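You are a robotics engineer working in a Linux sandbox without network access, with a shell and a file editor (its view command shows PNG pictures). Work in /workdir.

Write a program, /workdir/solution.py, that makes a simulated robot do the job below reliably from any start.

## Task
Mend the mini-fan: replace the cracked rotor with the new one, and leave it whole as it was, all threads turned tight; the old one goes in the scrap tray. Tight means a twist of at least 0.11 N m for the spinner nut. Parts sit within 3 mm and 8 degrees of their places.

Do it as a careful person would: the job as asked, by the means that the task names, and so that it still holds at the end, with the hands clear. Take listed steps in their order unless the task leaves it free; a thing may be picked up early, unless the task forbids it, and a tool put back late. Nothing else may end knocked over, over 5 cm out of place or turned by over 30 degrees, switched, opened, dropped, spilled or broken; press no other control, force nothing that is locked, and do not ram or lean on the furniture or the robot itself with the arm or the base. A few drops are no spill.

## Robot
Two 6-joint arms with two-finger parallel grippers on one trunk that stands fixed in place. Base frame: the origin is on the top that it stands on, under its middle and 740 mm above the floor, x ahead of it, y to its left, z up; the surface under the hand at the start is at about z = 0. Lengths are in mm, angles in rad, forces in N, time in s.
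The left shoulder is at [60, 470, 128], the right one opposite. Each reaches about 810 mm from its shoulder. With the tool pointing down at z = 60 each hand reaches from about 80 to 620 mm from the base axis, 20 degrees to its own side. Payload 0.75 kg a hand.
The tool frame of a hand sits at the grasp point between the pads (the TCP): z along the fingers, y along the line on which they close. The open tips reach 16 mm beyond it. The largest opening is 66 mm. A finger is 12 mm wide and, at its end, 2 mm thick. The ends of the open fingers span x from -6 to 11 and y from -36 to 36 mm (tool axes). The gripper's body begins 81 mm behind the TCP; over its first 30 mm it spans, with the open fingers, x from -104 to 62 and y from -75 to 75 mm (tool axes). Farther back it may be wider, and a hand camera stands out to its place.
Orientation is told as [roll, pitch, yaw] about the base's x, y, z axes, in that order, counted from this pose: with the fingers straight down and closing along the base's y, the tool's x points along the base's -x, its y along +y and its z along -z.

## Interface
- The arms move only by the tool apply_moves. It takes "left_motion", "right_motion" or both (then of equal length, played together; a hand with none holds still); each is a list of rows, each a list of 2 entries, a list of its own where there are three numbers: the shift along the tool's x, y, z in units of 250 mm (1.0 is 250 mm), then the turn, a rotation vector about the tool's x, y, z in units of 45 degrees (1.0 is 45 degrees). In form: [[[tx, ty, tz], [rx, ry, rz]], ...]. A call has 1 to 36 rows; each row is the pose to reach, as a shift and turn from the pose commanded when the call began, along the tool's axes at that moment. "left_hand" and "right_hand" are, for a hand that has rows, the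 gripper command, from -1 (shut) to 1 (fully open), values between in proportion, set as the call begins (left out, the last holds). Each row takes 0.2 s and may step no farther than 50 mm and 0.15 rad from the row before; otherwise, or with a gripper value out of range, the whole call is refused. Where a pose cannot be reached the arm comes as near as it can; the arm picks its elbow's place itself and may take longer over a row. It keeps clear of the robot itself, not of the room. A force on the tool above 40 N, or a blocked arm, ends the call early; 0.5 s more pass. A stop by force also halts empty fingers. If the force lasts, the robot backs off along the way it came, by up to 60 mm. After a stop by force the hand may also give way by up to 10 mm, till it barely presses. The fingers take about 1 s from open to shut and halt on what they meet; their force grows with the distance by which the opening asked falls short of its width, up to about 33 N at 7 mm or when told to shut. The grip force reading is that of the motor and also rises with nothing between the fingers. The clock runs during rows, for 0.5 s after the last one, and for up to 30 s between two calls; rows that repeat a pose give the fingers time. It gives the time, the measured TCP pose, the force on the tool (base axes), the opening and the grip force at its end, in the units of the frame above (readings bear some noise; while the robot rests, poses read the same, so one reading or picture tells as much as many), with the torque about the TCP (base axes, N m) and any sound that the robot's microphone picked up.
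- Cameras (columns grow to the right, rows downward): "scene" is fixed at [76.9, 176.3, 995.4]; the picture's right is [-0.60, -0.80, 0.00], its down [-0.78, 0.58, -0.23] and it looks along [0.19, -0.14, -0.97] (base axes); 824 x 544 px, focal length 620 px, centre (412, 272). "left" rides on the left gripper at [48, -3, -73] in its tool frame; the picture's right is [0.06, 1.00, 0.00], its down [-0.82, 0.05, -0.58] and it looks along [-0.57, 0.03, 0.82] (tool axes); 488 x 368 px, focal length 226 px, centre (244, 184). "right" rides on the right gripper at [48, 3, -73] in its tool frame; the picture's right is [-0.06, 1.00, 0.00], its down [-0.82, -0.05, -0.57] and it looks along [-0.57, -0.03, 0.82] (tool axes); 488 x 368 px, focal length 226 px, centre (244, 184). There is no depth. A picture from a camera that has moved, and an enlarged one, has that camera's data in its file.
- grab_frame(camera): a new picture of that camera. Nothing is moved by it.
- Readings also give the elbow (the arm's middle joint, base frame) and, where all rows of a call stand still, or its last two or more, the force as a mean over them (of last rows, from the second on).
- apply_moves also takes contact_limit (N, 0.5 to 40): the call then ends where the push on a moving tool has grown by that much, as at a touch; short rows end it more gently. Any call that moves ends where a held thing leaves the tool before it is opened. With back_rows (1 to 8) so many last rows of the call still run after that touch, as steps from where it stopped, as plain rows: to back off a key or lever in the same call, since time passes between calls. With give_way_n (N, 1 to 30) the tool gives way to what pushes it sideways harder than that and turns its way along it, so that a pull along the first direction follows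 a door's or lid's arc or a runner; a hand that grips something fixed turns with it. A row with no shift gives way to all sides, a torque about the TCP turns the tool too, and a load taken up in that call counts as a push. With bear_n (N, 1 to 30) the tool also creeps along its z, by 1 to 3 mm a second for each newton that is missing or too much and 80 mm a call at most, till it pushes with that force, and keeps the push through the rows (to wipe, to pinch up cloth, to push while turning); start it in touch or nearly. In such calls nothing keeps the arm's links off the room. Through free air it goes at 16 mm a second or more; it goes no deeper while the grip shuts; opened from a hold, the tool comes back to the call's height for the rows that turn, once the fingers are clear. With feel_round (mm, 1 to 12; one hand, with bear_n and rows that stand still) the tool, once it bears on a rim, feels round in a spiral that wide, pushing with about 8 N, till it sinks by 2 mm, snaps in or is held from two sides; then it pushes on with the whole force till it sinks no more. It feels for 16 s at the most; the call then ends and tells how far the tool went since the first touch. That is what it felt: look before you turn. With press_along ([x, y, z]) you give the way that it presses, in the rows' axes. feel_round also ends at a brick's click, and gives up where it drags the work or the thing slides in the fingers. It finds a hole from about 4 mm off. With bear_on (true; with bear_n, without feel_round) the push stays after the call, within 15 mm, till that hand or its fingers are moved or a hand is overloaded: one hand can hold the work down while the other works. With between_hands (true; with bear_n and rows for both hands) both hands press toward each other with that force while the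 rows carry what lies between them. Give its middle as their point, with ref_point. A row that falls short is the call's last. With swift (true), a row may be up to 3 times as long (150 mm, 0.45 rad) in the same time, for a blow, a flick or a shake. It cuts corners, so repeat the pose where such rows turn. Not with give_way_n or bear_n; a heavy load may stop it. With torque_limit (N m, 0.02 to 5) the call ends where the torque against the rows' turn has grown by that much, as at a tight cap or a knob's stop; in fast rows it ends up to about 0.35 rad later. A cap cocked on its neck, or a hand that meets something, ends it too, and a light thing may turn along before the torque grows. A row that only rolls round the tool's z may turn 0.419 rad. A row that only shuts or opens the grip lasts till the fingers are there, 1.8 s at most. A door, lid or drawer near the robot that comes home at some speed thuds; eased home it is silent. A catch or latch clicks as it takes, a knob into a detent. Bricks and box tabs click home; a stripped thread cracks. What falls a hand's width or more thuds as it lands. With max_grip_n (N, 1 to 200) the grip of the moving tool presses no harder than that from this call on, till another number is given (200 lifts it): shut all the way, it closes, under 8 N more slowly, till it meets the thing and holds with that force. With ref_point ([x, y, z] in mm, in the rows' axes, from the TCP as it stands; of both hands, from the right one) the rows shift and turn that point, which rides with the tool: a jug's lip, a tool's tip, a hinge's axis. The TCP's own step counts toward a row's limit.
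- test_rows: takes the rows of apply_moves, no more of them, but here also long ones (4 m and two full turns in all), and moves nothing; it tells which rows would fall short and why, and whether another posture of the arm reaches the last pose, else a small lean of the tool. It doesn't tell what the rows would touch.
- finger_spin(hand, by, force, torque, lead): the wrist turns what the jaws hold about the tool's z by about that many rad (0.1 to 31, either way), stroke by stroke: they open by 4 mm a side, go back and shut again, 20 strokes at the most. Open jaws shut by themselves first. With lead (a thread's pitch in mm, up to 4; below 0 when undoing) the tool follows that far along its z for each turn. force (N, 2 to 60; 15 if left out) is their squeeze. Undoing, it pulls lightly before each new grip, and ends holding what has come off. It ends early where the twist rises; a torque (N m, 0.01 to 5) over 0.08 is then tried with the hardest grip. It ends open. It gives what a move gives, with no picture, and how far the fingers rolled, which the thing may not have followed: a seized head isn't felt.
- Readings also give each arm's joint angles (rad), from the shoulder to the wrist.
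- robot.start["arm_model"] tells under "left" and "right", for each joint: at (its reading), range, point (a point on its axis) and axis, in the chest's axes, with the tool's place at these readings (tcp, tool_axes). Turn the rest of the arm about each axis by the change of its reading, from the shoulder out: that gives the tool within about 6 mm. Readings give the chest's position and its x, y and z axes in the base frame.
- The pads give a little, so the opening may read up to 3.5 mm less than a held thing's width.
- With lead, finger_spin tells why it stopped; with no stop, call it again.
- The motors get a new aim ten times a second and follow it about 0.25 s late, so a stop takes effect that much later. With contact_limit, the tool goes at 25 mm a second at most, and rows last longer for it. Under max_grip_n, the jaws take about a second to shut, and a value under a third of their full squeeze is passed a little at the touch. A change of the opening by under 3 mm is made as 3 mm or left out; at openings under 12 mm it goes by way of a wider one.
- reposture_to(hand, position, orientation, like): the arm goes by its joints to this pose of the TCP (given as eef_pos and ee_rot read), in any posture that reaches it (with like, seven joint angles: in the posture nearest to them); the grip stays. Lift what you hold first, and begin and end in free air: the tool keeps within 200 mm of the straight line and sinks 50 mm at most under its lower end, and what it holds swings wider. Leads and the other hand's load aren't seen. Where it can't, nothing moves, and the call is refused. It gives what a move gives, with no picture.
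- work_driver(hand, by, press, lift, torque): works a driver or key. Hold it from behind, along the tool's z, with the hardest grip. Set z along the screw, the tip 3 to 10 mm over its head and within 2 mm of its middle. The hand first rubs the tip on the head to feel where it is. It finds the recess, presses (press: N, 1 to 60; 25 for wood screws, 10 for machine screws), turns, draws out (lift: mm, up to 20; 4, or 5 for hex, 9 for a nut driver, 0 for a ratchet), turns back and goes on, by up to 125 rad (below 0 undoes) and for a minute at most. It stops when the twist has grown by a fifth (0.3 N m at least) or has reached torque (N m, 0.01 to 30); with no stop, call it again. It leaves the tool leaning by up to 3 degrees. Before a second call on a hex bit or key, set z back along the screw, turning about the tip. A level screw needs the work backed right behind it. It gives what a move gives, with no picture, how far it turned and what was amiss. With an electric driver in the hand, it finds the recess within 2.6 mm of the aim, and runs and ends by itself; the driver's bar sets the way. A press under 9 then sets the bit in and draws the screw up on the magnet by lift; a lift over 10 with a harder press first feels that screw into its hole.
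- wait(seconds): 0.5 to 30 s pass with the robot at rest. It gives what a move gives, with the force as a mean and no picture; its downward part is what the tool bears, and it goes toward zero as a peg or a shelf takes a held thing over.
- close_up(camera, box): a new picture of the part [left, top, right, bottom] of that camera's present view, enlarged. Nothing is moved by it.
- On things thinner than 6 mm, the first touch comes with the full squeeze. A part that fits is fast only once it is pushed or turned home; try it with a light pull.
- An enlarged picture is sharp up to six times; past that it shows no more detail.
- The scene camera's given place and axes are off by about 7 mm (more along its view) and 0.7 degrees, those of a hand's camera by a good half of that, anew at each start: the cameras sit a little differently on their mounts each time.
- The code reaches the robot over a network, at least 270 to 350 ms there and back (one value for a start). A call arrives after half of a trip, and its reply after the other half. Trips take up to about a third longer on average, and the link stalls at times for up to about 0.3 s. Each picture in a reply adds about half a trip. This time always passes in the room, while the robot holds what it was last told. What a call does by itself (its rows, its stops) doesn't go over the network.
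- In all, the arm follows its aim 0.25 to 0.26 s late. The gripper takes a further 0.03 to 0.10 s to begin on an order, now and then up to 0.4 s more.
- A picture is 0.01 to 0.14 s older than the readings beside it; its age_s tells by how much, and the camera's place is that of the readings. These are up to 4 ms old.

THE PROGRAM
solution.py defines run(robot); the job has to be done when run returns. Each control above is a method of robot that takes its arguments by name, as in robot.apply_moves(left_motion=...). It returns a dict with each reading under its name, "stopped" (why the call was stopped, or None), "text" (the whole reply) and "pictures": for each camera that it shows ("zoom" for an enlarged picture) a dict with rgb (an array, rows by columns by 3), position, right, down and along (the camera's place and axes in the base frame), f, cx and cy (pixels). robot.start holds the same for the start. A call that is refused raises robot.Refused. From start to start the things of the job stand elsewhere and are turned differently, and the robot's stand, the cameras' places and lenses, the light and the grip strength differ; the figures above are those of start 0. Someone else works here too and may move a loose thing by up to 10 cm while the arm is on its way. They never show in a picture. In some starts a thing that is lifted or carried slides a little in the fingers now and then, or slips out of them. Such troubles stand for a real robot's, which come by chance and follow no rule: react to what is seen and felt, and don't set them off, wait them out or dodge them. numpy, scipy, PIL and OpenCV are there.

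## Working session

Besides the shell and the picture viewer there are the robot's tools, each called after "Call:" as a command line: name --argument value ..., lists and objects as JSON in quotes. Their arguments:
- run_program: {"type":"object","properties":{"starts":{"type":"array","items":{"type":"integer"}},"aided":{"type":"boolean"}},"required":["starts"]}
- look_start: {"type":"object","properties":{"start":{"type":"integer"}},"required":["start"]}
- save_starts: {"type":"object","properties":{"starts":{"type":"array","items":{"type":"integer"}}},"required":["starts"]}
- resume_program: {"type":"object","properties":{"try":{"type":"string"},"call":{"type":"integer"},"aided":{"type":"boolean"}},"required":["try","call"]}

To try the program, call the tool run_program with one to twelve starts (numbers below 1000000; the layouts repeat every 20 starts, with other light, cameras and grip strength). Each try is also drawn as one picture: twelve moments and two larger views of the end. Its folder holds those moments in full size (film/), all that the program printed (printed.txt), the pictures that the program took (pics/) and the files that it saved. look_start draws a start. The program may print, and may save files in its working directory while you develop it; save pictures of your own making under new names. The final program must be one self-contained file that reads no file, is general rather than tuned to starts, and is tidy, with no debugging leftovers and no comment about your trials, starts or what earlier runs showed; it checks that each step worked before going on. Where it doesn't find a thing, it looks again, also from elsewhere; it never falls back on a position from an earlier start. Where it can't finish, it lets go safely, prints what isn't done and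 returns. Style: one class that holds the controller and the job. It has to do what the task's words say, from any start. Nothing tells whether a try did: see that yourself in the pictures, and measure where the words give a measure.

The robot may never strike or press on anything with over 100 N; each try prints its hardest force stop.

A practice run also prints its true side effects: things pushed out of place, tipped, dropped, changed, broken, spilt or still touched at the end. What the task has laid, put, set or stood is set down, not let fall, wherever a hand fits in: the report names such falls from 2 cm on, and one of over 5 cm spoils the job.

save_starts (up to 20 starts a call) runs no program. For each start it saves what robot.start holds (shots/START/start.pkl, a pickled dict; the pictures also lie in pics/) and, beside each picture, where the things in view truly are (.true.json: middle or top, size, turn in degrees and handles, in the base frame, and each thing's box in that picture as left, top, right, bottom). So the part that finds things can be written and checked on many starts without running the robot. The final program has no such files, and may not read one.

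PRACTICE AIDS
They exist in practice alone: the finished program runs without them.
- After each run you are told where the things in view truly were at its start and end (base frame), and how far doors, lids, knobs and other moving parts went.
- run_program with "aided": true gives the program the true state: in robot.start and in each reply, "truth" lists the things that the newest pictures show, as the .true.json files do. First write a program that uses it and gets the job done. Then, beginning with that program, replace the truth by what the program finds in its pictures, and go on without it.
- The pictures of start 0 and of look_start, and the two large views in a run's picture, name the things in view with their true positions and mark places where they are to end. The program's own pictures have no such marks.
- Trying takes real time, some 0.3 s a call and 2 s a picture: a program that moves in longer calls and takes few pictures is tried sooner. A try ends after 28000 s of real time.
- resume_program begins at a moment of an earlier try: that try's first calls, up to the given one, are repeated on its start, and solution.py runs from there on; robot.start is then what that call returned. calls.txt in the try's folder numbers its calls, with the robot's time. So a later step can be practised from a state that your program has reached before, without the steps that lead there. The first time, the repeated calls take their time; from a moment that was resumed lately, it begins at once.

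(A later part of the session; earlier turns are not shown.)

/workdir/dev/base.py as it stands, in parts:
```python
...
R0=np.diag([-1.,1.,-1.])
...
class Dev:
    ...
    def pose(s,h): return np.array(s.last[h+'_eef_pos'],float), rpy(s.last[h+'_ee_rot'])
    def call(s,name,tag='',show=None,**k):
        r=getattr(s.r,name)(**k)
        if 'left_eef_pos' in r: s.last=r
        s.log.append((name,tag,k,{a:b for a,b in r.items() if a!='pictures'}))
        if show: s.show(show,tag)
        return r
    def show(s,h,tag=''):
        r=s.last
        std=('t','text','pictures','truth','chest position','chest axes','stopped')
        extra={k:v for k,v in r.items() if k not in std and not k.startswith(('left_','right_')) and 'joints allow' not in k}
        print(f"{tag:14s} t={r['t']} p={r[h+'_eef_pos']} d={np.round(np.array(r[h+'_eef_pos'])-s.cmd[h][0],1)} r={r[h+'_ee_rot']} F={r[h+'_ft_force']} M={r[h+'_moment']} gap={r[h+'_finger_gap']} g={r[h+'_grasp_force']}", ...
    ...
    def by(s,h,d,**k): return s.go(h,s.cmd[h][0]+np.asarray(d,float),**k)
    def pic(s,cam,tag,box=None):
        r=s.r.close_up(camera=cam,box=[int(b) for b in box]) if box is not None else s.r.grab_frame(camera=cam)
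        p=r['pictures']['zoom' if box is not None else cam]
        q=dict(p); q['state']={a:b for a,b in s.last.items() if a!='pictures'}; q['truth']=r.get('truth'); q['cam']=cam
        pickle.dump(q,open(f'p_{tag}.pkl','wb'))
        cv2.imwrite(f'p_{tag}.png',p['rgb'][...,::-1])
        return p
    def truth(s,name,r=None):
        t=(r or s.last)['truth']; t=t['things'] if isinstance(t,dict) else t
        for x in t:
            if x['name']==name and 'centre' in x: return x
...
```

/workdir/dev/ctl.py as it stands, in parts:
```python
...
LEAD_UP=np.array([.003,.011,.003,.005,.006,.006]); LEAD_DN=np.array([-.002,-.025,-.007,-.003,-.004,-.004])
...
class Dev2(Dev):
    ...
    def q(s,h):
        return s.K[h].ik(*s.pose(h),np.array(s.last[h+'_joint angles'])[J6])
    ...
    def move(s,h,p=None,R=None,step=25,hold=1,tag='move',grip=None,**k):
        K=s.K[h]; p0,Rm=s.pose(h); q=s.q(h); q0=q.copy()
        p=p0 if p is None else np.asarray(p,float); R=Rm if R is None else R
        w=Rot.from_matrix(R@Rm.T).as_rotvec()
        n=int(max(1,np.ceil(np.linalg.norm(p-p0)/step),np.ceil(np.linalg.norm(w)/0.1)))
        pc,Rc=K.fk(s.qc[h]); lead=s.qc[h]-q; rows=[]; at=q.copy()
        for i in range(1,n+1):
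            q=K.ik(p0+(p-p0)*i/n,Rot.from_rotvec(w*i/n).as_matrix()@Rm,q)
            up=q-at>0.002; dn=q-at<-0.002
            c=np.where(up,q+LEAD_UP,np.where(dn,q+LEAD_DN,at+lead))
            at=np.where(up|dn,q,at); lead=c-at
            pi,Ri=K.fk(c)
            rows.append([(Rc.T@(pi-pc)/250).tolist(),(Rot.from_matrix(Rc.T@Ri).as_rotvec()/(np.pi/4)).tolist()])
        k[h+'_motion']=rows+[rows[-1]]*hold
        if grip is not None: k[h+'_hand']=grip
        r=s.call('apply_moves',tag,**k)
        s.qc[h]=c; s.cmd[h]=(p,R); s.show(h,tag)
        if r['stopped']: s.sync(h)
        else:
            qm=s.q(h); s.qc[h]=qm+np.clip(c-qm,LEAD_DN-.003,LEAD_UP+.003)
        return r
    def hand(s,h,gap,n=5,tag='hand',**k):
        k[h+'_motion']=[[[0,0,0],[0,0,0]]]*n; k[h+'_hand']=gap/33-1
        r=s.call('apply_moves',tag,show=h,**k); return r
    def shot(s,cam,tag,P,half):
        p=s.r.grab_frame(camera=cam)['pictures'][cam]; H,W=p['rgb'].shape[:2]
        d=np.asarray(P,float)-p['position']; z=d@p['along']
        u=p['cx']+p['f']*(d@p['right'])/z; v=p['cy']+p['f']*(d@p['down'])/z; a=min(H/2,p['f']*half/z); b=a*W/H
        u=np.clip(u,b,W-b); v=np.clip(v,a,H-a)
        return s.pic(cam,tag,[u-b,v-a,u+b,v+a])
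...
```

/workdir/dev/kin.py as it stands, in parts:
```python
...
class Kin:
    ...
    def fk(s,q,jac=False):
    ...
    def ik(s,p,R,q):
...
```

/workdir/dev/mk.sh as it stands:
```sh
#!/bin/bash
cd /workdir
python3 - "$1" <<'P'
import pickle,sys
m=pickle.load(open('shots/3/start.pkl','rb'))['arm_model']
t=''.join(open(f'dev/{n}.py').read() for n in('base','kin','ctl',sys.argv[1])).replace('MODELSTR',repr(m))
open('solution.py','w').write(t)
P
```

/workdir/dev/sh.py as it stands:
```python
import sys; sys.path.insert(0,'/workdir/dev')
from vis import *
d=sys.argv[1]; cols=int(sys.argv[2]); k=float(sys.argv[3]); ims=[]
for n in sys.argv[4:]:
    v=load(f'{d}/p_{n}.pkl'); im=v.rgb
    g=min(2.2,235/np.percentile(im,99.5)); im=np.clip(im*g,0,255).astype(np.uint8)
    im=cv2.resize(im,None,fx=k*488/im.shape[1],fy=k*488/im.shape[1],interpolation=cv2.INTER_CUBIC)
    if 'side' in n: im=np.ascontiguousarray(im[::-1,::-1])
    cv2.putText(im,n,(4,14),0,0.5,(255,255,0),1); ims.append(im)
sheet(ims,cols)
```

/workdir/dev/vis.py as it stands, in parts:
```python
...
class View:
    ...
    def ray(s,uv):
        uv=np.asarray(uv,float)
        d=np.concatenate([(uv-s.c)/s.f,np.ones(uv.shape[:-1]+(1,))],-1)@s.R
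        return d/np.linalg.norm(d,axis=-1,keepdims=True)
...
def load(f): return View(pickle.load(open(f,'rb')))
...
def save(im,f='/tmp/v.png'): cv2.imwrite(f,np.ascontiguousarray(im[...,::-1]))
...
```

```bash
cd /workdir; cat >> dev/ctl.py <<'E'
def T(D,*names):
    print('   ',[(n[:9],x['centre'],x['yaw'],x['tilt']) for n in names for x in [D.truth(n)] if x])
def helperR(sg,tilt=58): return Rot.from_euler('yz',[-np.radians(tilt),sg*np.pi/2]).as_matrix()@R0
E
cat > dev/e5.py <<'E'
def run(robot):
    D=Dev2(robot); h='left'; fan=np.array([355,40,0.])
    R=helperR(1); piv=fan+[0,-82,69]
    D.move('right',[355,-150,190],R)
    D.move('right',piv-R[:,2]*60,R); D.move('right',piv-R[:,2]*50,R)
    D.pic('right','side_h0'); D.shot('right','side_h1',piv,30)
    D.move(h,fan+[0,-2,190],R0); D.move(h,fan+[0,-2,160],R0)
    D.pic(h,'top0');D.pic('scene','sc')
    D.save()
E
dev/mk.sh e5
```

```text
(no output)
```

Call:
run_program --starts '[3]' --aided true

```text
start 3: the program ran to its end; ended at 15 s after 10 calls; force stops 0; side effects: none; picture: runs/007_start3/film.png
truly, at the start (base frame, mm): new rotor middle [399.0, 274.0, 20.0], turned 93.0 degrees; brass collar middle [355.0, 40.0, 92.0], turned -90.0 degrees; spinner nut middle [355.0, 40.0, 104.0], turned -90.0 degrees; fan guard middle [355.0, 40.0, 110.0], turned -90.0 degrees; cracked rotor middle [358.0, 40.0, 76.0], turned -90.0 degrees; scrap tray top [355.0, -225.0, 12.0], turned -90.0 degrees; scrap tray middle [355.0, -225.0, 22.0], turned -90.0 degrees; mini-fan middle [355.0, 40.0, 57.0], turned -90.0 degrees; brown project board middle [355.0, 30.0, 11.0], turned -90.0 degrees; leaflet middle [615.0, 30.0, 133.0], turned -90.0 degrees
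truly, at the end (base frame, mm): new rotor middle [399.0, 274.0, 20.0], turned 93.0 degrees; spinner nut middle [355.0, 40.0, 104.0], turned -90.0 degrees; fan guard middle [355.0, 40.0, 110.0], turned -90.0 degrees; cracked rotor middle [358.0, 40.0, 76.0], turned -90.0 degrees; scrap tray top [355.0, -225.0, 12.0], turned -90.0 degrees; mini-fan middle [355.0, 40.0, 57.0], turned -90.0 degrees; brown project board middle [355.0, 30.0, 11.0], turned -90.0 degrees; scrap tray middle [355.0, -225.0, 22.0], turned -90.0 degrees; leaflet middle [615.0, 30.0, 133.0], turned -90.0 degrees
move           t=4.7 p=[353.6, -150.7, 191.6] d=[-1.4 -0.7  1.6] r=[0.0, -1.017, 1.569] F=[-0.6, 0.8, 0.7] M=[-0.06, -0.05, -0.08] gap=65.9 g=0.0  
move           t=6.8 p=[354.4, -92.1, 99.4] d=[-0.6  0.8 -1.4] r=[0.007, -1.012, 1.562] F=[-1.6, -1.9, 0.8] M=[0.05, 0.03, 0.1] gap=65.9 g=0.1  
move           t=8.0 p=[354.0, -84.6, 94.1] d=[-1.  -0.2 -1.4] r=[0.007, -1.012, 1.562] F=[-2.4, -2.9, 1.1] M=[0.04, 0.06, 0.09] gap=65.9 g=0.1  
move           t=12.2 p=[353.6, 39.1, 187.8] d=[-1.4  1.1 -2.2] r=[0.007, 0.003, -0.002] F=[-4.4, 7.4, -2.7] M=[-0.11, -0.06, 0.0] gap=65.9 g=0.0  
move           t=13.6 p=[355.7, 35.0, 159.4] d=[ 0.7 -3.  -0.6] r=[-0.002, -0.002, 0.005] F=[5.5, -7.3, 1.8] M=[0.05, 0.1, 0.02] gap=65.9 g=0.0
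```

```bash
cd /workdir; python3 dev/sh.py runs/007_start3 2 1.2 side_h0 side_h1 top0 sc
```

```text
(no output)
```

View /tmp/v.png

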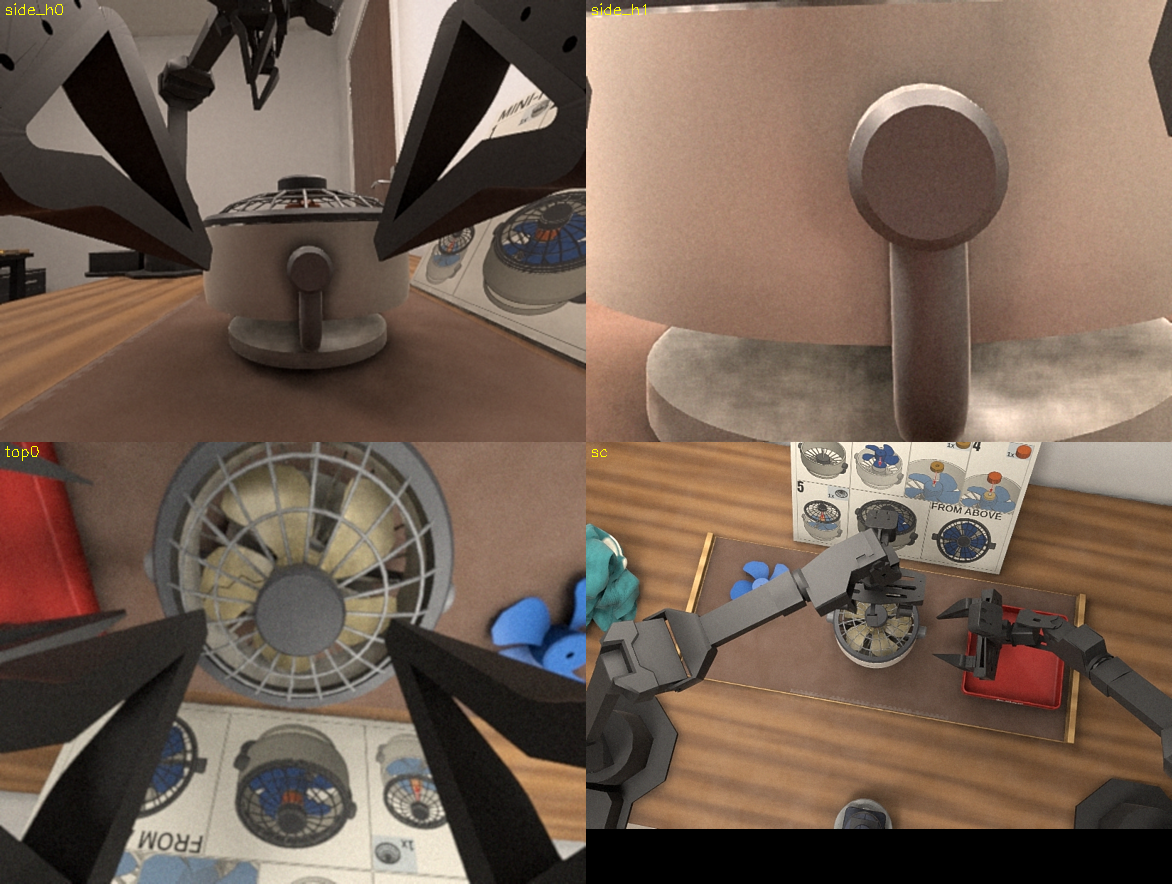

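```bash
cd /workdir; python3 - <<'E'
import sys; sys.path.insert(0,'/workdir/dev')
from vis import *
v=load('runs/007_start3/p_side_h1.pkl')
print(v.f,v.c,v.pos)
uv=np.array([488-285,368-139]); d=v.ray(uv); dep=v.f*20/133
print(v.pos+d*dep/(d@v.R[2]))
E
cat runs/007_start3/calls.txt | tail -1
```

```text
783.2 [250.9 371.5] [ 350.7 -171.4   92.8]
[361.4655918  -52.99001198  77.14555792]
10 14.5 s grab_frame
```

```bash
cd /workdir; cat > dev/e6.py <<'E'
def run(robot):
    D=Dev2(robot); h='left'; fan=np.array([355,40,0.])
E
cat > dev/e6.py <<'E'
def start(robot):
    if 'left_eef_pos' not in robot.start: robot.start=robot.wait(seconds=.5)
    return Dev2(robot)
def run(robot):
    D=start(robot); h='left'; fan=np.array([355,40,0.])
    R=helperR(1); tip=np.array([361.5,-44,75])
    D.move('right',tip-R[:,2]*36,R);D.move('right',tip-R[:,2]*16,R,step=8); T(D,'mini-fan')
    D.pic('right','side_h0')
    D.hand('right',0,n=8); T(D,'mini-fan'); D.pic('right','side_h1')
    D.move(h,fan+[1,-2,132],R0,step=8)
    D.hand(h,0,n=8); T(D,'mini-fan'); D.pic(h,'top0')
    for i in range(10):
        D.by(h,[0,0,4]); D.show('right'); T(D,'fan guard','mini-fan')
    D.pic(h,'top1');D.pic('right','side_h2')
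    D.save()
E
dev/mk.sh e6
```

```text
(no output)
```

Call:
resume_program --try "runs/007_start3" --call 10 --aided true

```text
start 3: the program ran to its end; ended at 39 s after 20 calls; force stops 0; side effects: fan body is still touched; picture: runs/008_start3/film.png
truly, at the start (base frame, mm): new rotor middle [399.0, 274.0, 20.0], turned 93.0 degrees; brass collar middle [355.0, 40.0, 92.0], turned -90.0 degrees; spinner nut middle [355.0, 40.0, 104.0], turned -90.0 degrees; fan guard middle [355.0, 40.0, 110.0], turned -90.0 degrees; cracked rotor middle [358.0, 40.0, 76.0], turned -90.0 degrees; scrap tray top [355.0, -225.0, 12.0], turned -90.0 degrees; scrap tray middle [355.0, -225.0, 22.0], turned -90.0 degrees; mini-fan middle [355.0, 40.0, 57.0], turned -90.0 degrees; brown project board middle [355.0, 30.0, 11.0], turned -90.0 degrees; leaflet middle [615.0, 30.0, 133.0], turned -90.0 degrees
truly, at the end (base frame, mm): new rotor middle [399.0, 274.0, 20.0], turned 93.0 degrees; fan guard middle [355.0, 40.0, 110.0], turned -89.0 degrees; cracked rotor middle [359.0, 40.0, 76.0], turned -89.0 degrees; scrap tray top [355.0, -225.0, 12.0], turned -90.0 degrees; mini-fan middle [355.0, 40.0, 57.0], turned -89.0 degrees; brown project board middle [355.0, 30.0, 11.0], turned -90.0 degrees; scrap tray middle [355.0, -225.0, 22.0], turned -90.0 degrees; leaflet middle [615.0, 30.0, 133.0], turned -90.0 degrees
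M=[-0.01, 0.06, 0.02] gap=21.6 g=33.2  
    [('fan guard', [355.0, 40.0, 110.0], -89.0, 0), ('mini-fan', [355.0, 40.0, 57.0], -89.0, 0)]
go             t=32.4 p=[355.9, 39.7, 167.1] d=[-0.1  1.7 15.1] r=[-0.031, -0.023, 0.0] F=[-1.4, 1.6, -2.7] M=[-0.05, -0.08, 0.0] gap=0.0 g=25.9  
               t=32.4 p=[362.9, -54.9, 79.8] d=[ 1.4  2.7 -3.7] r=[0.003, -1.009, 1.574] F=[-2.6, -3.6, 3.0] M=[-0.03, 0.02, 0.01] gap=21.6 g=33.1  
    [('fan guard', [355.0, 40.0, 110.0], -89.0, 0), ('mini-fan', [355.0, 40.0, 57.0], -89.0, 0)]
go             t=33.5 p=[355.9, 39.6, 172.8] d=[-0.1  1.6 16.8] r=[-0.035, -0.025, 0.0] F=[-1.5, 2.2, -1.8] M=[-0.1, -0.07, 0.02] gap=0.0 g=26.0  
               t=33.5 p=[362.9, -54.9, 79.8] d=[ 1.4  2.7 -3.7] r=[0.003, -1.009, 1.574] F=[-2.6, -3.1, 3.9] M=[-0.03, -0.01, 0.02] gap=21.6 g=32.9  
    [('fan guard', [355.0, 40.0, 110.0], -89.0, 0), ('mini-fan', [355.0, 40.0, 57.0], -89.0, 0)]
go             t=34.5 p=[355.5, 40.0, 175.8] d=[-0.5  2.  15.8] r=[-0.033, -0.023, 0.0] F=[-1.6, 2.6, -2.6] M=[-0.09, -0.03, 0.02] gap=0.0 g=25.9  
               t=34.5 p=[362.9, -54.9, 79.8] d=[ 1.4  2.7 -3.7] r=[0.003, -1.009, 1.574] F=[-2.0, -4.0, 3.7] M=[-0.06, 0.01, 0.02] gap=21.6 g=33.0  
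    [('fan guard', [355.0, 40.0, 110.0], -89.0, 0), ('mini-fan', [355.0, 40.0, 57.0], -89.0, 0)]
go             t=35.5 p=[355.2, 40.4, 180.4] d=[-0.8  2.4 16.4] r=[-0.033, -0.023, 0.0] F=[-2.1, 2.4, -2.5] M=[-0.12, -0.09, 0.0] gap=0.0 g=26.3  
               t=35.5 p=[362.9, -54.9, 79.8] d=[ 1.4  2.7 -3.7] r=[0.003, -1.009, 1.574] F=[-2.4, -4.0, 3.1] M=[-0.02, 0.02, -0.01] gap=21.6 g=32.9  
    [('fan guard', [355.0, 40.0, 110.0], -89.0, 0), ('mini-fan', [355.0, 40.0, 57.0], -89.0, 0)]
go             t=36.6 p=[354.9, 40.6, 186.7] d=[-1.1  2.6 18.7] r=[-0.035, -0.024, 0.0] F=[-1.8, 2.8, -1.6] M=[-0.07, -0.03, -0.02] gap=0.0 g=25.8  
               t=36.6 p=[363.2, -55.0, 80.2] d=[ 1.7  2.6 -3.3] r=[0.003, -1.009, 1.574] F=[-1.9, -3.2, 3.7] M=[-0.08, 0.02, 0.01] gap=21.6 g=33.2  
    [('fan guard', [355.0, 40.0, 110.0], -89.0, 0), ('mini-fan', [355.0, 40.0, 57.0], -89.0, 0)]
go             t=37.6 p=[354.7, 40.9, 192.4] d=[-1.3  2.9 20.4] r=[-0.037, -0.026, 0.0] F=[-2.3, 3.8, -2.8] M=[-0.11, -0.05, 0.0] gap=0.0 g=25.9  
               t=37.6 p=[363.2, -55.0, 80.2] d=[ 1.7  2.6 -3.3] r=[0.003, -1.009, 1.574] F=[-1.3, -4.0, 3.3] M=[-0.02, 0.04, 0.03] gap=21.6 g=32.8  
    [('fan guard', [355.0, 40.0, 110.0], -89.0, 0), ('mini-fan', [355.0, 40.0, 57.0], -89.0, 0)]
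```

```bash
cd /workdir; head -16 runs/008_start3/printed.txt | cut -c1-170; python3 dev/sh.py runs/008_start3 3 1 side_h0 side_h1 top0
```

```text
move           t=15.9 p=[362.2, -73.2, 90.8] d=[ 0.7  1.3 -3.3] r=[0.015, -1.009, 1.557] F=[-2.9, -2.2, 1.1] M=[-0.02, -0.01, -0.08] gap=65.9 g=0.0  
move           t=17.6 p=[361.9, -56.0, 79.9] d=[ 0.4  1.6 -3.6] r=[0.012, -1.007, 1.564] F=[-3.0, -3.3, 1.6] M=[0.03, 0.05, 0.11] gap=65.9 g=0.0  
    [('mini-fan', [355.0, 40.0, 57.0], -90.0, 0)]
hand           t=21.1 p=[362.4, -55.1, 80.0] d=[ 0.9  2.5 -3.5] r=[0.005, -1.009, 1.573] F=[-3.2, -3.9, 1.8] M=[-0.06, 0.16, -0.01] gap=21.6 g=33.0  
    [('mini-fan', [355.0, 40.0, 57.0], -89.0, 0)]
move           t=23.4 p=[355.5, 38.4, 144.5] d=[-0.5  0.4 12.5] r=[-0.028, -0.021, -0.002] F=[3.9, -6.3, 1.2] M=[0.06, 0.05, 0.02] gap=65.9 g=0.0  
hand           t=26.7 p=[356.5, 39.3, 145.3] d=[ 0.5  1.3 13.3] r=[-0.028, -0.021, 0.002] F=[3.3, -3.6, 0.4] M=[-0.01, -0.02, 0.03] gap=0.0 g=26.2  
    [('mini-fan', [355.0, 40.0, 57.0], -89.0, 0)]
go             t=28.2 p=[356.4, 39.6, 148.3] d=[ 0.4  1.6 12.3] r=[-0.028, -0.019, 0.002] F=[-0.1, 0.5, -3.5] M=[-0.06, -0.06, -0.03] gap=0.0 g=26.2  
               t=28.2 p=[362.8, -55.0, 79.9] d=[ 1.3  2.6 -3.6] r=[0.003, -1.009, 1.573] F=[-1.6, -3.6, 3.4] M=[-0.01, 0.05, 0.02] gap=21.6 g=32.5  
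    [('fan guard', [355.0, 40.0, 110.0], -89.0, 0), ('mini-fan', [355.0, 40.0, 57.0], -89.0, 0)]
go             t=29.3 p=[355.9, 39.9, 152.3] d=[-0.1  1.9 12.3] r=[-0.026, -0.019, 0.0] F=[-0.8, 1.2, -2.4] M=[-0.09, -0.07, -0.02] gap=0.0 g=25.6  
               t=29.3 p=[362.8, -55.0, 79.9] d=[ 1.3  2.6 -3.6] r=[0.003, -1.009, 1.573] F=[-2.9, -3.6, 3.7] M=[-0.02, 0.03, 0.0] gap=21.6 g=32.5  
    [('fan guard', [355.0, 40.0, 110.0], -89.0, 0), ('mini-fan', [355.0, 40.0, 57.0], -89.0, 0)]
go             t=30.3 p=[355.9, 39.8, 156.6] d=[-0.1  1.8 12.6] r=[-0.026, -0.019, 0.0] F=[-1.1, 1.5, -2.0] M=[-0.08, -0.07, 0.02] gap=0.0 g=25.8  
               t=30.3 p=[362.8, -55.0, 79.9] d=[ 1.3  2.6 -3.6] r=[0.003, -1.009, 1.573] F=[-2.6, -4.6, 3.9] M=[-0.02, 0.04, 0.0] gap=21.6 g=32.9  
```

View /tmp/v.png

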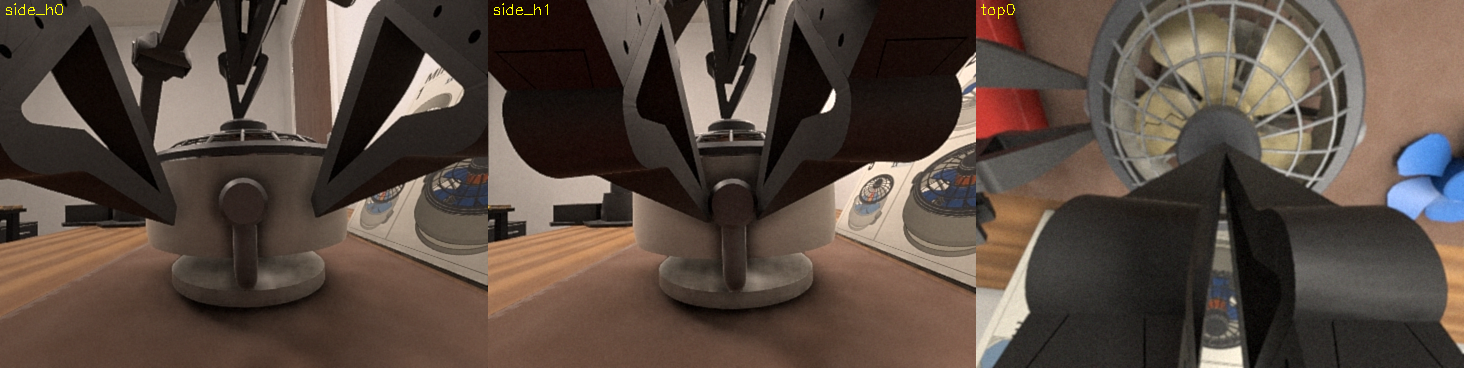

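```bash
cd /workdir; python3 - <<'E'
t=open('dev/ctl.py').read()
t=t.replace("""            qm=s.q(h); s.qc[h]=qm+np.clip(c-qm,LEAD_DN-.003,LEAD_UP+.003)
""","""            qm=s.q(h); l=np.clip(c-qm,LEAD_DN-.003,LEAD_UP+.003)
            sliding=(way!=0)&(np.sign(qm-q0)==way)&(np.abs(qm-q0)>.004)
            s.qc[h]=qm+np.where(sliding,0.7*np.where(way>0,LEAD_UP,LEAD_DN)+0.3*l,l)
""").replace("at=q.copy()\n","at=q.copy(); way=np.zeros(6)\n").replace("lead=c-at\n","lead=c-at; way=np.where(up,1,np.where(dn,-1,way))\n")
t=t.replace("    def hand(s","""    def reach(s,h,p,R,tol=1.5,tag='reach',**k):
        for i in range(5):
            s.move(h,p,R,tag=tag,**k)
            if np.linalg.norm(s.pose(h)[0]-p)<tol: break
    def nudge(s,h,d,w=(0,0,0),n=1,hold=0,tag='nudge',**k):
        R=s.pose(h)[1]; d=R.T@np.array(d,float); w=R.T@np.array(w,float)
        rows=[[(d*i/n/250).tolist(),(w*i/n/(np.pi/4)).tolist()] for i in range(1,n+1)]
        k[h+'_motion']=rows+[rows[-1]]*hold
        pc,Rc=s.K[h].fk(s.qc[h]); s.qc[h]=s.K[h].ik(pc+Rc@d,Rc@Rot.from_rotvec(w).as_matrix(),s.qc[h])
        return s.call('apply_moves',tag,show=h,**k)
    def hand(s""")
t+='''
def start(robot):
    if 'left_eef_pos' not in robot.start: robot.start=robot.wait(seconds=.5)
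    return Dev2(robot)
'''
open('dev/ctl.py','w').write(t)
E
grep -n . runs/008_start3/calls.txt | sed -n 10,17p
cat > dev/e6.py <<'E'
def run(robot):
    D=start(robot); h='left'; fan=np.array([355,40,0.])
    D.reach(h,fan+[1,-2,150],R0,tol=3)
    D.reach(h,fan+[1,-2,132],R0,step=8,tol=2)
    D.hand(h,0,n=8); T(D,'mini-fan'); D.pic(h,'top0')
    for i in range(10):
        D.nudge(h,[0,0,6]); T(D,'fan guard','mini-fan'); print('      helper',D.last['right_eef_pos'],D.last['right_ft_force'],D.last['right_finger_gap'])
    D.pic(h,'top1');D.pic('right','side_h2')
    D.save()
E
dev/mk.sh e6
```

```text
10:10 14.5 s grab_frame
11:11 15.9 s apply_moves
12:12 17.6 s apply_moves
13:13 17.9 s grab_frame
14:14 21.1 s apply_moves
15:15 21.4 s grab_frame
16:16 23.4 s apply_moves
17:17 26.7 s apply_moves
```

Call:
resume_program --try "runs/008_start3" --call 14 --aided true

```text
start 3: the program ran to its end; ended at 42 s after 19 calls; force stops 0; side effects: fan body is still touched; fan guard is still touched; picture: runs/009_start3/film.png
truly, at the start (base frame, mm): new rotor middle [399.0, 274.0, 20.0], turned 93.0 degrees; brass collar middle [355.0, 40.0, 92.0], turned -90.0 degrees; spinner nut middle [355.0, 40.0, 104.0], turned -90.0 degrees; fan guard middle [355.0, 40.0, 110.0], turned -90.0 degrees; cracked rotor middle [358.0, 40.0, 76.0], turned -90.0 degrees; scrap tray top [355.0, -225.0, 12.0], turned -90.0 degrees; scrap tray middle [355.0, -225.0, 22.0], turned -90.0 degrees; mini-fan middle [355.0, 40.0, 57.0], turned -90.0 degrees; brown project board middle [355.0, 30.0, 11.0], turned -90.0 degrees; leaflet middle [615.0, 30.0, 133.0], turned -90.0 degrees
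truly, at the end (base frame, mm): new rotor middle [399.0, 274.0, 20.0], turned 93.0 degrees; spinner nut middle [353.0, 42.0, 104.0], turned -88.0 degrees; fan guard middle [354.0, 45.0, 183.0], turned -90.0 degrees; cracked rotor middle [357.0, 42.0, 76.0], turned -88.0 degrees; scrap tray top [355.0, -225.0, 12.0], turned -90.0 degrees; mini-fan middle [353.0, 42.0, 57.0], turned -88.0 degrees; brown project board middle [355.0, 30.0, 11.0], turned -90.0 degrees; scrap tray middle [355.0, -225.0, 22.0], turned -90.0 degrees; leaflet middle [615.0, 30.0, 133.0], turned -90.0 degrees
53.0, 42.0, 57.0], -88.0, 0)]
      helper [361.9, -53.1, 80.8] [-1.2, -1.2, 0.6] 21.6
nudge          t=34.0 p=[355.8, 38.6, 148.8] d=[-0.2  0.6 16.8] r=[0.0, 0.0, 0.0] F=[-1.0, 2.4, -2.3] M=[-0.07, -0.02, 0.02] gap=38.5 g=32.9  
    [('fan guard', [354.0, 43.0, 127.0], -89.0, 0), ('mini-fan', [353.0, 42.0, 57.0], -88.0, 0)]
      helper [362.0, -53.2, 80.6] [-1.6, -1.4, 0.1] 21.6
nudge          t=35.0 p=[355.3, 39.1, 154.2] d=[-0.7  1.1 22.2] r=[0.0, 0.002, 0.0] F=[-1.6, 1.6, -2.8] M=[-0.09, -0.03, 0.0] gap=38.5 g=33.5  
    [('fan guard', [354.0, 44.0, 133.0], -89.0, 0), ('mini-fan', [353.0, 42.0, 57.0], -88.0, 0)]
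      helper [362.1, -53.3, 80.5] [-2.1, -1.3, 0.3] 21.6
nudge          t=36.1 p=[355.7, 39.3, 161.4] d=[-0.3  1.3 29.4] r=[-0.002, 0.0, 0.0] F=[-0.8, 1.8, -3.1] M=[-0.07, -0.05, 0.02] gap=38.5 g=32.9  
    [('fan guard', [354.0, 44.0, 140.0], -89.0, 0), ('mini-fan', [353.0, 42.0, 57.0], -88.0, 0)]
      helper [362.3, -53.2, 80.2] [-1.4, -1.9, 1.2] 21.6
nudge          t=37.1 p=[355.5, 39.8, 169.7] d=[-0.5  1.8 37.7] r=[-0.004, -0.002, 0.0] F=[-1.3, 1.1, -2.9] M=[-0.08, -0.04, -0.01] gap=38.5 g=33.2  
    [('fan guard', [354.0, 44.0, 148.0], -89.0, 0), ('mini-fan', [353.0, 42.0, 57.0], -88.0, 0)]
      helper [362.4, -53.2, 80.1] [-1.9, -2.3, 0.6] 21.6
nudge          t=38.2 p=[355.4, 39.8, 177.2] d=[-0.6  1.8 45.2] r=[-0.007, -0.004, 0.0] F=[-2.6, 3.2, -2.3] M=[-0.07, -0.02, 0.01] gap=38.5 g=33.0  
    [('fan guard', [354.0, 44.0, 156.0], -89.0, 1), ('mini-fan', [353.0, 42.0, 57.0], -88.0, 0)]
      helper [362.4, -53.2, 80.1] [-1.1, -1.2, 1.7] 21.6
nudge          t=39.2 p=[355.6, 39.9, 185.1] d=[-0.4  1.9 53.1] r=[-0.01, -0.007, 0.0] F=[-2.7, 4.1, -2.9] M=[-0.06, -0.03, -0.01] gap=38.5 g=32.9  
    [('fan guard', [354.0, 44.0, 163.0], -90.0, 1), ('mini-fan', [353.0, 42.0, 57.0], -88.0, 0)]
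      helper [362.4, -53.2, 80.0] [-2.2, -2.3, 2.3] 21.6
nudge          t=40.2 p=[355.2, 39.9, 196.3] d=[-0.8  1.9 64.3] r=[-0.019, -0.012, 0.0] F=[-3.8, 5.2, -3.1] M=[-0.08, -0.05, -0.01] gap=38.5 g=33.6  
    [('fan guard', [354.0, 45.0, 175.0], -90.0, 1), ('mini-fan', [353.0, 42.0, 57.0], -88.0, 0)]
      helper [362.4, -53.2, 80.0] [-2.4, -2.8, 2.4] 21.6
nudge          t=41.3 p=[354.9, 40.6, 204.9] d=[-1.1  2.6 72.9] r=[-0.023, -0.016, 0.0] F=[-4.2, 6.3, -3.3] M=[-0.12, -0.08, -0.01] gap=38.5 g=33.3  
    [('fan guard', [354.0, 45.0, 183.0], -90.0, 2), ('mini-fan', [353.0, 42.0, 57.0], -88.0, 0)]
      helper [362.5, -53.2, 80.0] [-2.6, -1.9, 3.2] 21.6
```

```bash
cd /workdir; head -12 runs/009_start3/printed.txt | cut -c1-190; python3 dev/sh.py runs/009_start3 3 1 top0 top1 side_h2; tail -3 runs/009_start3/calls.txt
```

```text
reach          t=22.4 p=[356.0, 38.3, 161.2] d=[ 0.   0.3 11.2] r=[-0.021, -0.016, -0.002] F=[4.2, -6.6, 1.8] M=[0.08, 0.09, 0.04] gap=65.9 g=0.1  
reach          t=23.6 p=[356.3, 38.4, 157.1] d=[0.3 0.4 7.1] r=[-0.014, -0.013, 0.004] F=[-1.1, 0.9, -0.2] M=[0.01, -0.02, -0.01] gap=65.9 g=0.0  
reach          t=24.8 p=[355.9, 38.8, 147.9] d=[-0.1  0.8 -2.1] r=[0.009, 0.007, -0.002] F=[-3.8, 4.7, -1.7] M=[-0.03, -0.05, 0.02] gap=65.9 g=0.0  
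reach          t=26.3 p=[356.5, 36.6, 130.3] d=[ 0.5 -1.4 -1.7] r=[-0.002, 0.003, 0.003] F=[4.1, -6.0, 2.3] M=[0.13, 0.06, -0.02] gap=65.9 g=0.1  
reach          t=27.5 p=[356.9, 38.5, 130.6] d=[ 0.9  0.5 -1.4] r=[0.004, -0.002, 0.0] F=[1.4, -2.5, -0.8] M=[-0.07, -0.05, 0.02] gap=65.9 g=0.1  
hand           t=30.4 p=[356.8, 37.2, 131.8] d=[ 0.8 -0.8 -0.2] r=[-0.005, -0.003, 0.0] F=[4.0, -7.1, -0.2] M=[0.14, 0.02, 0.09] gap=38.5 g=32.9  
    [('mini-fan', [355.0, 41.0, 57.0], -89.0, 0)]
nudge          t=31.9 p=[355.3, 38.7, 134.3] d=[-0.7  0.7  2.3] r=[0.002, 0.003, 0.0] F=[-1.5, -0.4, -2.9] M=[-0.14, -0.04, -0.01] gap=38.5 g=32.8  {'heard': 'pop'}
    [('fan guard', [353.0, 43.0, 113.0], -89.0, 0), ('mini-fan', [353.0, 42.0, 57.0], -89.0, 0)]
      helper [361.8, -52.9, 81.0] [-2.4, -1.3, 1.3] 21.6
nudge          t=33.0 p=[355.4, 38.9, 140.7] d=[-0.6  0.9  8.7] r=[0.002, 0.003, 0.0] F=[-0.6, 1.2, -2.5] M=[-0.1, -0.03, 0.02] gap=38.5 g=32.4  
    [('fan guard', [354.0, 43.0, 119.0], -89.0, 0), ('mini-fan', [353.0, 42.0, 57.0], -88.0, 0)]
31 41.3 s apply_moves
32 41.6 s grab_frame
33 42.1 s grab_frame
```

View /tmp/v.png

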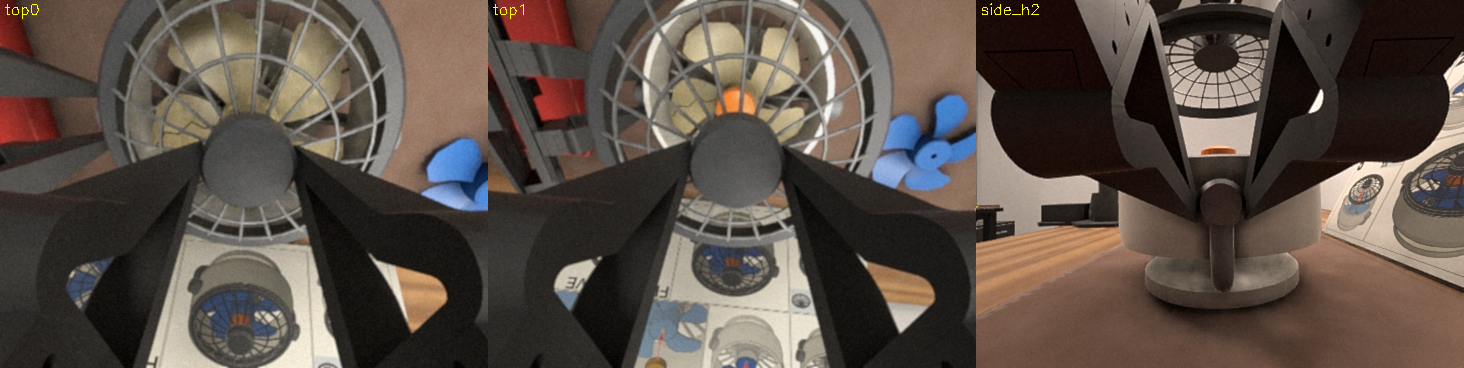

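```bash
cd /workdir; cat > dev/e7.py <<'E'
def run(robot):
    D=start(robot); h='left'; fan=np.array([353,42,0.])
    D.move(h,[250,150,190],R0,step=40); D.move(h,[120,220,120],R0,step=40); D.reach(h,[120,220,65],R0,tol=3); T(D,'fan guard')
    D.pic(h,'park0')
    for i in range(8):
        D.nudge(h,[0,0,-4]); T(D,'fan guard')
    D.hand(h,66); T(D,'fan guard')
    D.move(h,[120,220,90],R0); D.pic(h,'park1')
    D.move(h,[200,150,180],R0,step=40); D.move(h,fan+[1,-2,180],R0,step=40); D.pic(h,'nut0')
    D.reach(h,fan+[1,-2,145],R0); D.pic(h,'nut1'); D.shot(h,'nut1z',fan+[0,0,105],30)
    D.save()
E
dev/mk.sh e7
```

```text
(no output)
```

Call:
resume_program --try "runs/009_start3" --call 33 --aided true

```text
start 3: the program ran to its end; ended at 70 s after 23 calls; force stops 1, the hardest at 42 N; side effects: fan body is still touched; picture: runs/010_start3/film.png
truly, at the start (base frame, mm): new rotor middle [399.0, 274.0, 20.0], turned 93.0 degrees; brass collar middle [355.0, 40.0, 92.0], turned -90.0 degrees; spinner nut middle [355.0, 40.0, 104.0], turned -90.0 degrees; fan guard middle [355.0, 40.0, 110.0], turned -90.0 degrees; cracked rotor middle [358.0, 40.0, 76.0], turned -90.0 degrees; scrap tray top [355.0, -225.0, 12.0], turned -90.0 degrees; scrap tray middle [355.0, -225.0, 22.0], turned -90.0 degrees; mini-fan middle [355.0, 40.0, 57.0], turned -90.0 degrees; brown project board middle [355.0, 30.0, 11.0], turned -90.0 degrees; leaflet middle [615.0, 30.0, 133.0], turned -90.0 degrees
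truly, at the end (base frame, mm): new rotor middle [399.0, 274.0, 20.0], turned 93.0 degrees; spinner nut middle [354.0, 42.0, 104.0], turned -88.0 degrees; fan guard middle [116.0, 232.0, 21.0], turned -87.0 degrees; cracked rotor middle [357.0, 42.0, 76.0], turned -88.0 degrees; scrap tray top [355.0, -225.0, 12.0], turned -90.0 degrees; mini-fan middle [354.0, 42.0, 57.0], turned -88.0 degrees; brown project board middle [355.0, 30.0, 11.0], turned -90.0 degrees; scrap tray middle [355.0, -225.0, 22.0], turned -90.0 degrees; leaflet middle [615.0, 30.0, 133.0], turned -90.0 degrees
.0, 0.0] gap=38.5 g=32.6  
    [('fan guard', [117.0, 224.0, 24.0], -87.0, 2)]
nudge          t=53.5 p=[121.2, 219.6, 45.0] d=[  1.2  -0.4 -20. ] r=[-0.001, 0.003, -0.003] F=[-0.1, 0.9, 7.8] M=[-0.25, 0.04, -0.06] gap=38.5 g=33.3  
    [('fan guard', [117.0, 223.0, 22.0], -87.0, 1)]
nudge          t=54.6 p=[121.6, 219.1, 43.4] d=[  1.6  -0.9 -21.6] r=[-0.003, 0.003, -0.005] F=[0.0, 2.7, 21.1] M=[0.24, 0.08, -0.01] gap=38.5 g=33.1  
    [('fan guard', [117.0, 222.0, 21.0], -87.0, 0)]
nudge          t=56.0 p=[121.6, 219.0, 43.2] d=[  1.6  -1.  -21.8] r=[-0.005, 0.004, -0.005] F=[-0.5, 2.3, -0.4] M=[-0.17, -0.06, 0.03] gap=38.5 g=32.9 stopped in row 1 (left hand): the force on the tool passed its limit at 42 N (the readings are from after the stop); the commanded pose is now the measured one {'stops so far': '1, the hardest at 42 N', 'stopped in row 1 (left hand)': 'the force on the tool passed its limit at 42 N (the readings are from after the stop); the commanded pose is now the measured one'}
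    [('fan guard', [117.0, 222.0, 21.0], -87.0, 0)]
nudge          t=57.0 p=[121.7, 218.9, 43.2] d=[  1.7  -1.1 -21.8] r=[-0.005, 0.004, -0.004] F=[-1.1, 3.8, 12.2] M=[0.6, 0.1, 0.01] gap=38.5 g=33.0  {'stops so far': '1, the hardest at 42 N'}
    [('fan guard', [117.0, 222.0, 21.0], -87.0, 0)]
hand           t=59.2 p=[122.0, 215.6, 43.9] d=[  2.   -4.4 -21.1] r=[-0.019, 0.001, -0.004] F=[-0.9, -0.2, 8.4] M=[0.29, 0.05, 0.01] gap=65.2 g=0.1  {'stops so far': '1, the hardest at 42 N'}
    [('fan guard', [117.0, 231.0, 21.0], -87.0, 0)]
move           t=60.7 p=[121.7, 218.6, 105.2] d=[ 1.7 -1.4 15.2] r=[-0.024, -0.007, 0.006] F=[-0.4, -0.8, -2.4] M=[-0.1, 0.01, -0.05] gap=65.5 g=0.0  {'stops so far': '1, the hardest at 42 N'}
move           t=63.0 p=[197.2, 149.9, 180.4] d=[-2.8 -0.1  0.4] r=[-0.002, 0.005, -0.002] F=[-1.6, 3.3, -0.9] M=[-0.07, -0.02, 0.0] gap=65.5 g=0.0  {'stops so far': '1, the hardest at 42 N'}
move           t=65.1 p=[355.4, 39.8, 175.8] d=[ 1.4 -0.2 -4.2] r=[0.005, 0.007, -0.005] F=[-4.5, 6.1, -2.8] M=[-0.08, 0.0, -0.01] gap=65.5 g=0.1  {'stops so far': '1, the hardest at 42 N'}
reach          t=67.0 p=[354.3, 37.5, 142.0] d=[ 0.3 -2.5 -3. ] r=[0.0, -0.002, 0.003] F=[4.7, -6.5, 1.5] M=[0.05, 0.02, -0.02] gap=65.5 g=0.1  {'stops so far': '1, the hardest at 42 N'}
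reach          t=68.3 p=[354.1, 40.1, 144.3] d=[ 0.1  0.1 -0.7] r=[0.005, 0.002, 0.005] F=[2.8, -5.7, 0.4] M=[-0.09, -0.04, 0.01] gap=65.5 g=0.1  {'stops so far': '1, the hardest at 42 N'}
```

```bash
cd /workdir; python3 dev/sh.py runs/010_start3 2 1.3 park1 nut0 nut1 nut1z; tail -1 runs/010_start3/calls.txt
```

```text
56 69.6 s close_up
```

View /tmp/v.png

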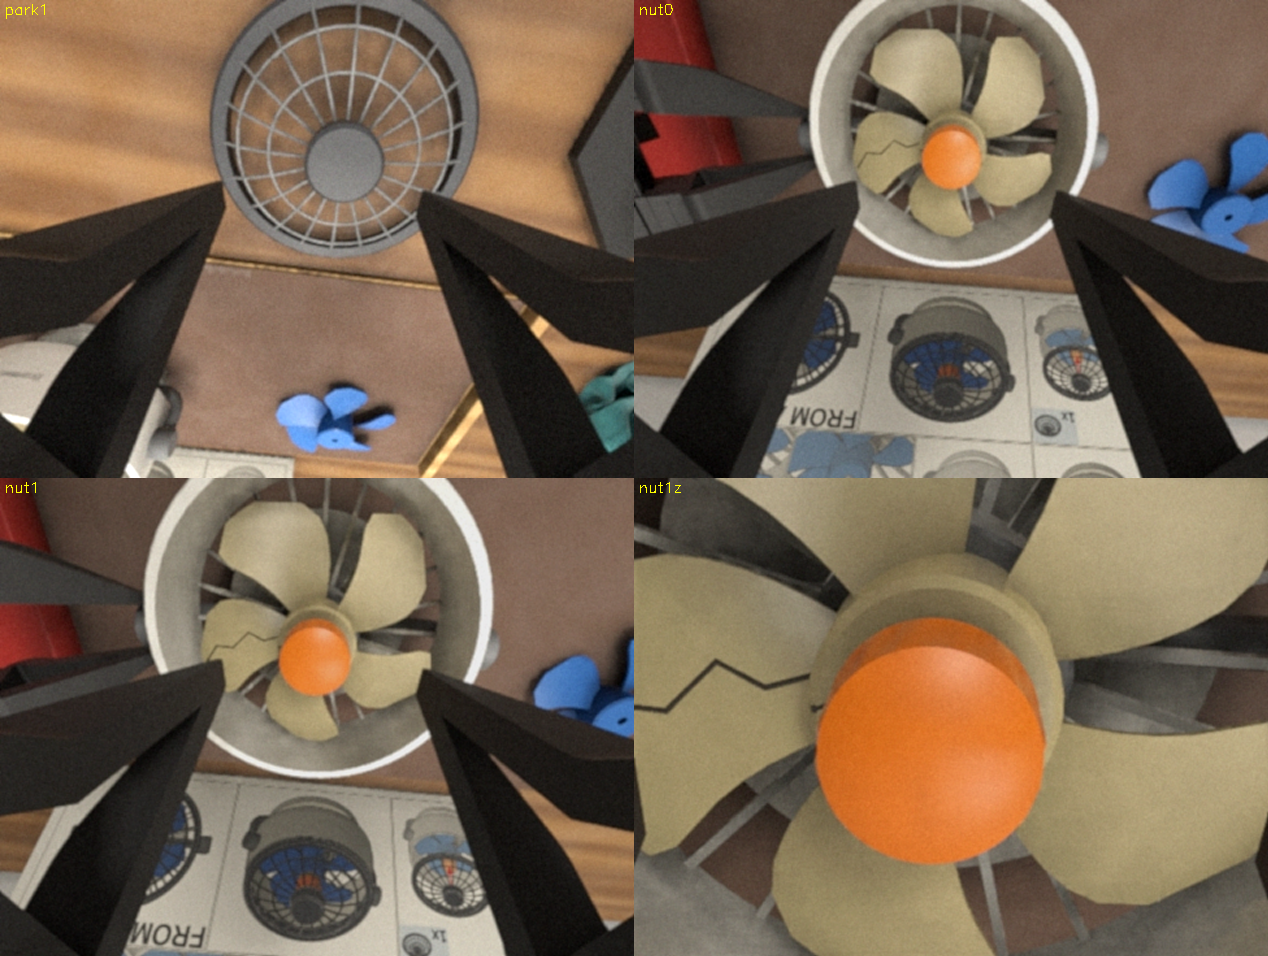

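```bash
cd /workdir; cat > dev/e8.py <<'E'
def run(robot):
    D=start(robot); h='left'; fan=np.array([354,42,0.])
    D.reach(h,fan+[1,-2,150],R0,tol=4)
    D.hand(h,42); D.reach(h,fan+[1,-2,110],R0,step=8,tol=2); D.pic(h,'n0')
    D.hand(h,0); D.pic(h,'n1'); T(D,'spinner nut','mini-fan')
    for i in range(5):
        r=D.call('finger_spin',hand=h,by=-6.28,force=30,lead=-1.5,torque=0.4,show=h); T(D,'spinner nut','mini-fan','cracked rotor')
        if i==0: print(r['text'])
    D.pic(h,'n2')
    D.save()
E
dev/mk.sh e8
```

```text
(no output)
```

Call:
resume_program --try "runs/010_start3" --call 56 --aided true

```text
start 3: the program ran to its end; ended at 333 s after 16 calls; force stops 1, the hardest at 42 N; side effects: fan body is still touched; picture: runs/011_start3/film.png
truly, at the start (base frame, mm): new rotor middle [399.0, 274.0, 20.0], turned 93.0 degrees; brass collar middle [355.0, 40.0, 92.0], turned -90.0 degrees; spinner nut middle [355.0, 40.0, 104.0], turned -90.0 degrees; fan guard middle [355.0, 40.0, 110.0], turned -90.0 degrees; cracked rotor middle [358.0, 40.0, 76.0], turned -90.0 degrees; scrap tray top [355.0, -225.0, 12.0], turned -90.0 degrees; scrap tray middle [355.0, -225.0, 22.0], turned -90.0 degrees; mini-fan middle [355.0, 40.0, 57.0], turned -90.0 degrees; brown project board middle [355.0, 30.0, 11.0], turned -90.0 degrees; leaflet middle [615.0, 30.0, 133.0], turned -90.0 degrees
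truly, at the end (base frame, mm): new rotor middle [399.0, 274.0, 20.0], turned 93.0 degrees; brass collar middle [345.0, 45.0, 94.0], turned 50.0 degrees; spinner nut middle [346.0, 45.0, 112.0], turned -82.0 degrees; fan guard middle [116.0, 232.0, 21.0], turned -87.0 degrees; cracked rotor middle [346.0, 43.0, 78.0], turned -137.0 degrees; scrap tray top [355.0, -225.0, 12.0], turned -90.0 degrees; mini-fan middle [343.0, 46.0, 59.0], turned -87.0 degrees; brown project board middle [355.0, 30.0, 11.0], turned -90.0 degrees; scrap tray middle [355.0, -225.0, 22.0], turned -90.0 degrees; leaflet middle [615.0, 30.0, 133.0], turned -90.0 degrees
ingers rolled': -6.283, 'strokes': 7}
    [('spinner n', [350.0, 44.0, 106.0], -85.0, 1), ('mini-fan', [349.0, 44.0, 58.0], -87.0, 1), ('cracked r', [353.0, 44.0, 76.0], -87.0, 1)]
t: 155.8
left_eef_pos: [352.5, 40.6, 111.4]
left_ee_rot: [0.012, -0.015, 1.007]
left_ft_force: [1.4, -1.1, 0.8]
left_mean force: [1.16, -1.84, 1.4]
left_moment: [0.04, -0.01, 0.0]
left_finger_gap: 65.9
left_grasp_force: 0.0
left_joint angles: [0.976, 0.627, 0.0, 1.028, -0.009, 1.504, 1.983]
left_elbow: [185.9, 284.0, 336.0]
right_eef_pos: [360.4, -51.6, 80.7]
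right_ee_rot: [0.025, -1.019, 1.557]
right_ft_force: [0.0, 0.0, 1.0]
right_mean force: [-0.43, -0.85, 1.52]
right_moment: [-0.04, -0.25, -0.07]
right_finger_gap: 21.2
right_grasp_force: 33.1
right_joint angles: [0.688, 0.382, 0.0, 1.915, 1.51, 0.731, -2.056]
right_elbow: [189.0, -363.9, 383.9]
chest position: [-0.0, 0.1, 128.1]
chest axes: [[1.0, 0.0, 0.0], [0.0, 1.0, 0.0], [0.0, 0.0, 1.0]]
stops so far: 1, the hardest at 42 N
fingers rolled: -6.283
strokes: 7
               t=193.9 p=[349.0, 39.7, 104.5] d=[-6.  -0.3 -5.5] r=[0.017, -0.017, 0.953] F=[0.1, -0.1, 1.1] M=[0.07, 0.04, 0.01] gap=64.4 g=0.1  {'stops so far': '1, the hardest at 42 N', 'fingers rolled': -6.283, 'strokes': 3}
    [('spinner n', [348.0, 44.0, 109.0], -85.0, 3), ('mini-fan', [345.0, 45.0, 59.0], -87.0, 3), ('cracked r', [350.0, 45.0, 78.0], -87.0, 3)]
               t=240.2 p=[348.8, 39.7, 104.1] d=[-6.2 -0.3 -5.9] r=[0.014, -0.021, 1.078] F=[-0.1, 1.4, -0.7] M=[-0.09, -0.04, -0.01] gap=65.9 g=0.1  {'stops so far': '1, the hardest at 42 N', 'fingers rolled': -6.283, 'strokes': 3}
    [('spinner n', [343.0, 47.0, 110.0], -81.0, 3), ('mini-fan', [341.0, 47.0, 59.0], -86.0, 3), ('cracked r', [345.0, 48.0, 78.0], -83.0, 3)]
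               t=287.0 p=[347.0, 40.8, 105.0] d=[-8.   0.8 -5. ] r=[0.016, -0.022, 1.046] F=[0.2, -0.9, 0.2] M=[0.08, 0.05, 0.0] gap=65.9 g=0.1  {'stops so far': '1, the hardest at 42 N', 'fingers rolled': -6.283, 'strokes': 3}
    [('spinner n', [346.0, 46.0, 112.0], -81.0, 4), ('mini-fan', [343.0, 47.0, 60.0], -87.0, 4), ('cracked r', [346.0, 43.0, 79.0], -138.0, 4)]
               t=332.4 p=[348.0, 41.7, 105.7] d=[-7.   1.7 -4.3] r=[0.023, -0.03, 1.016] F=[-0.5, -1.5, 0.1] M=[0.1, 0.03, 0.02] gap=65.9 g=0.0  {'stops so far': '1, the hardest at 42 N', 'fingers rolled': -6.283, 'strokes': 3}
    [('spinner n', [346.0, 45.0, 112.0], -82.0, 3), ('mini-fan', [343.0, 46.0, 59.0], -87.0, 3), ('cracked r', [346.0, 43.0, 78.0], -137.0, 3)]
```

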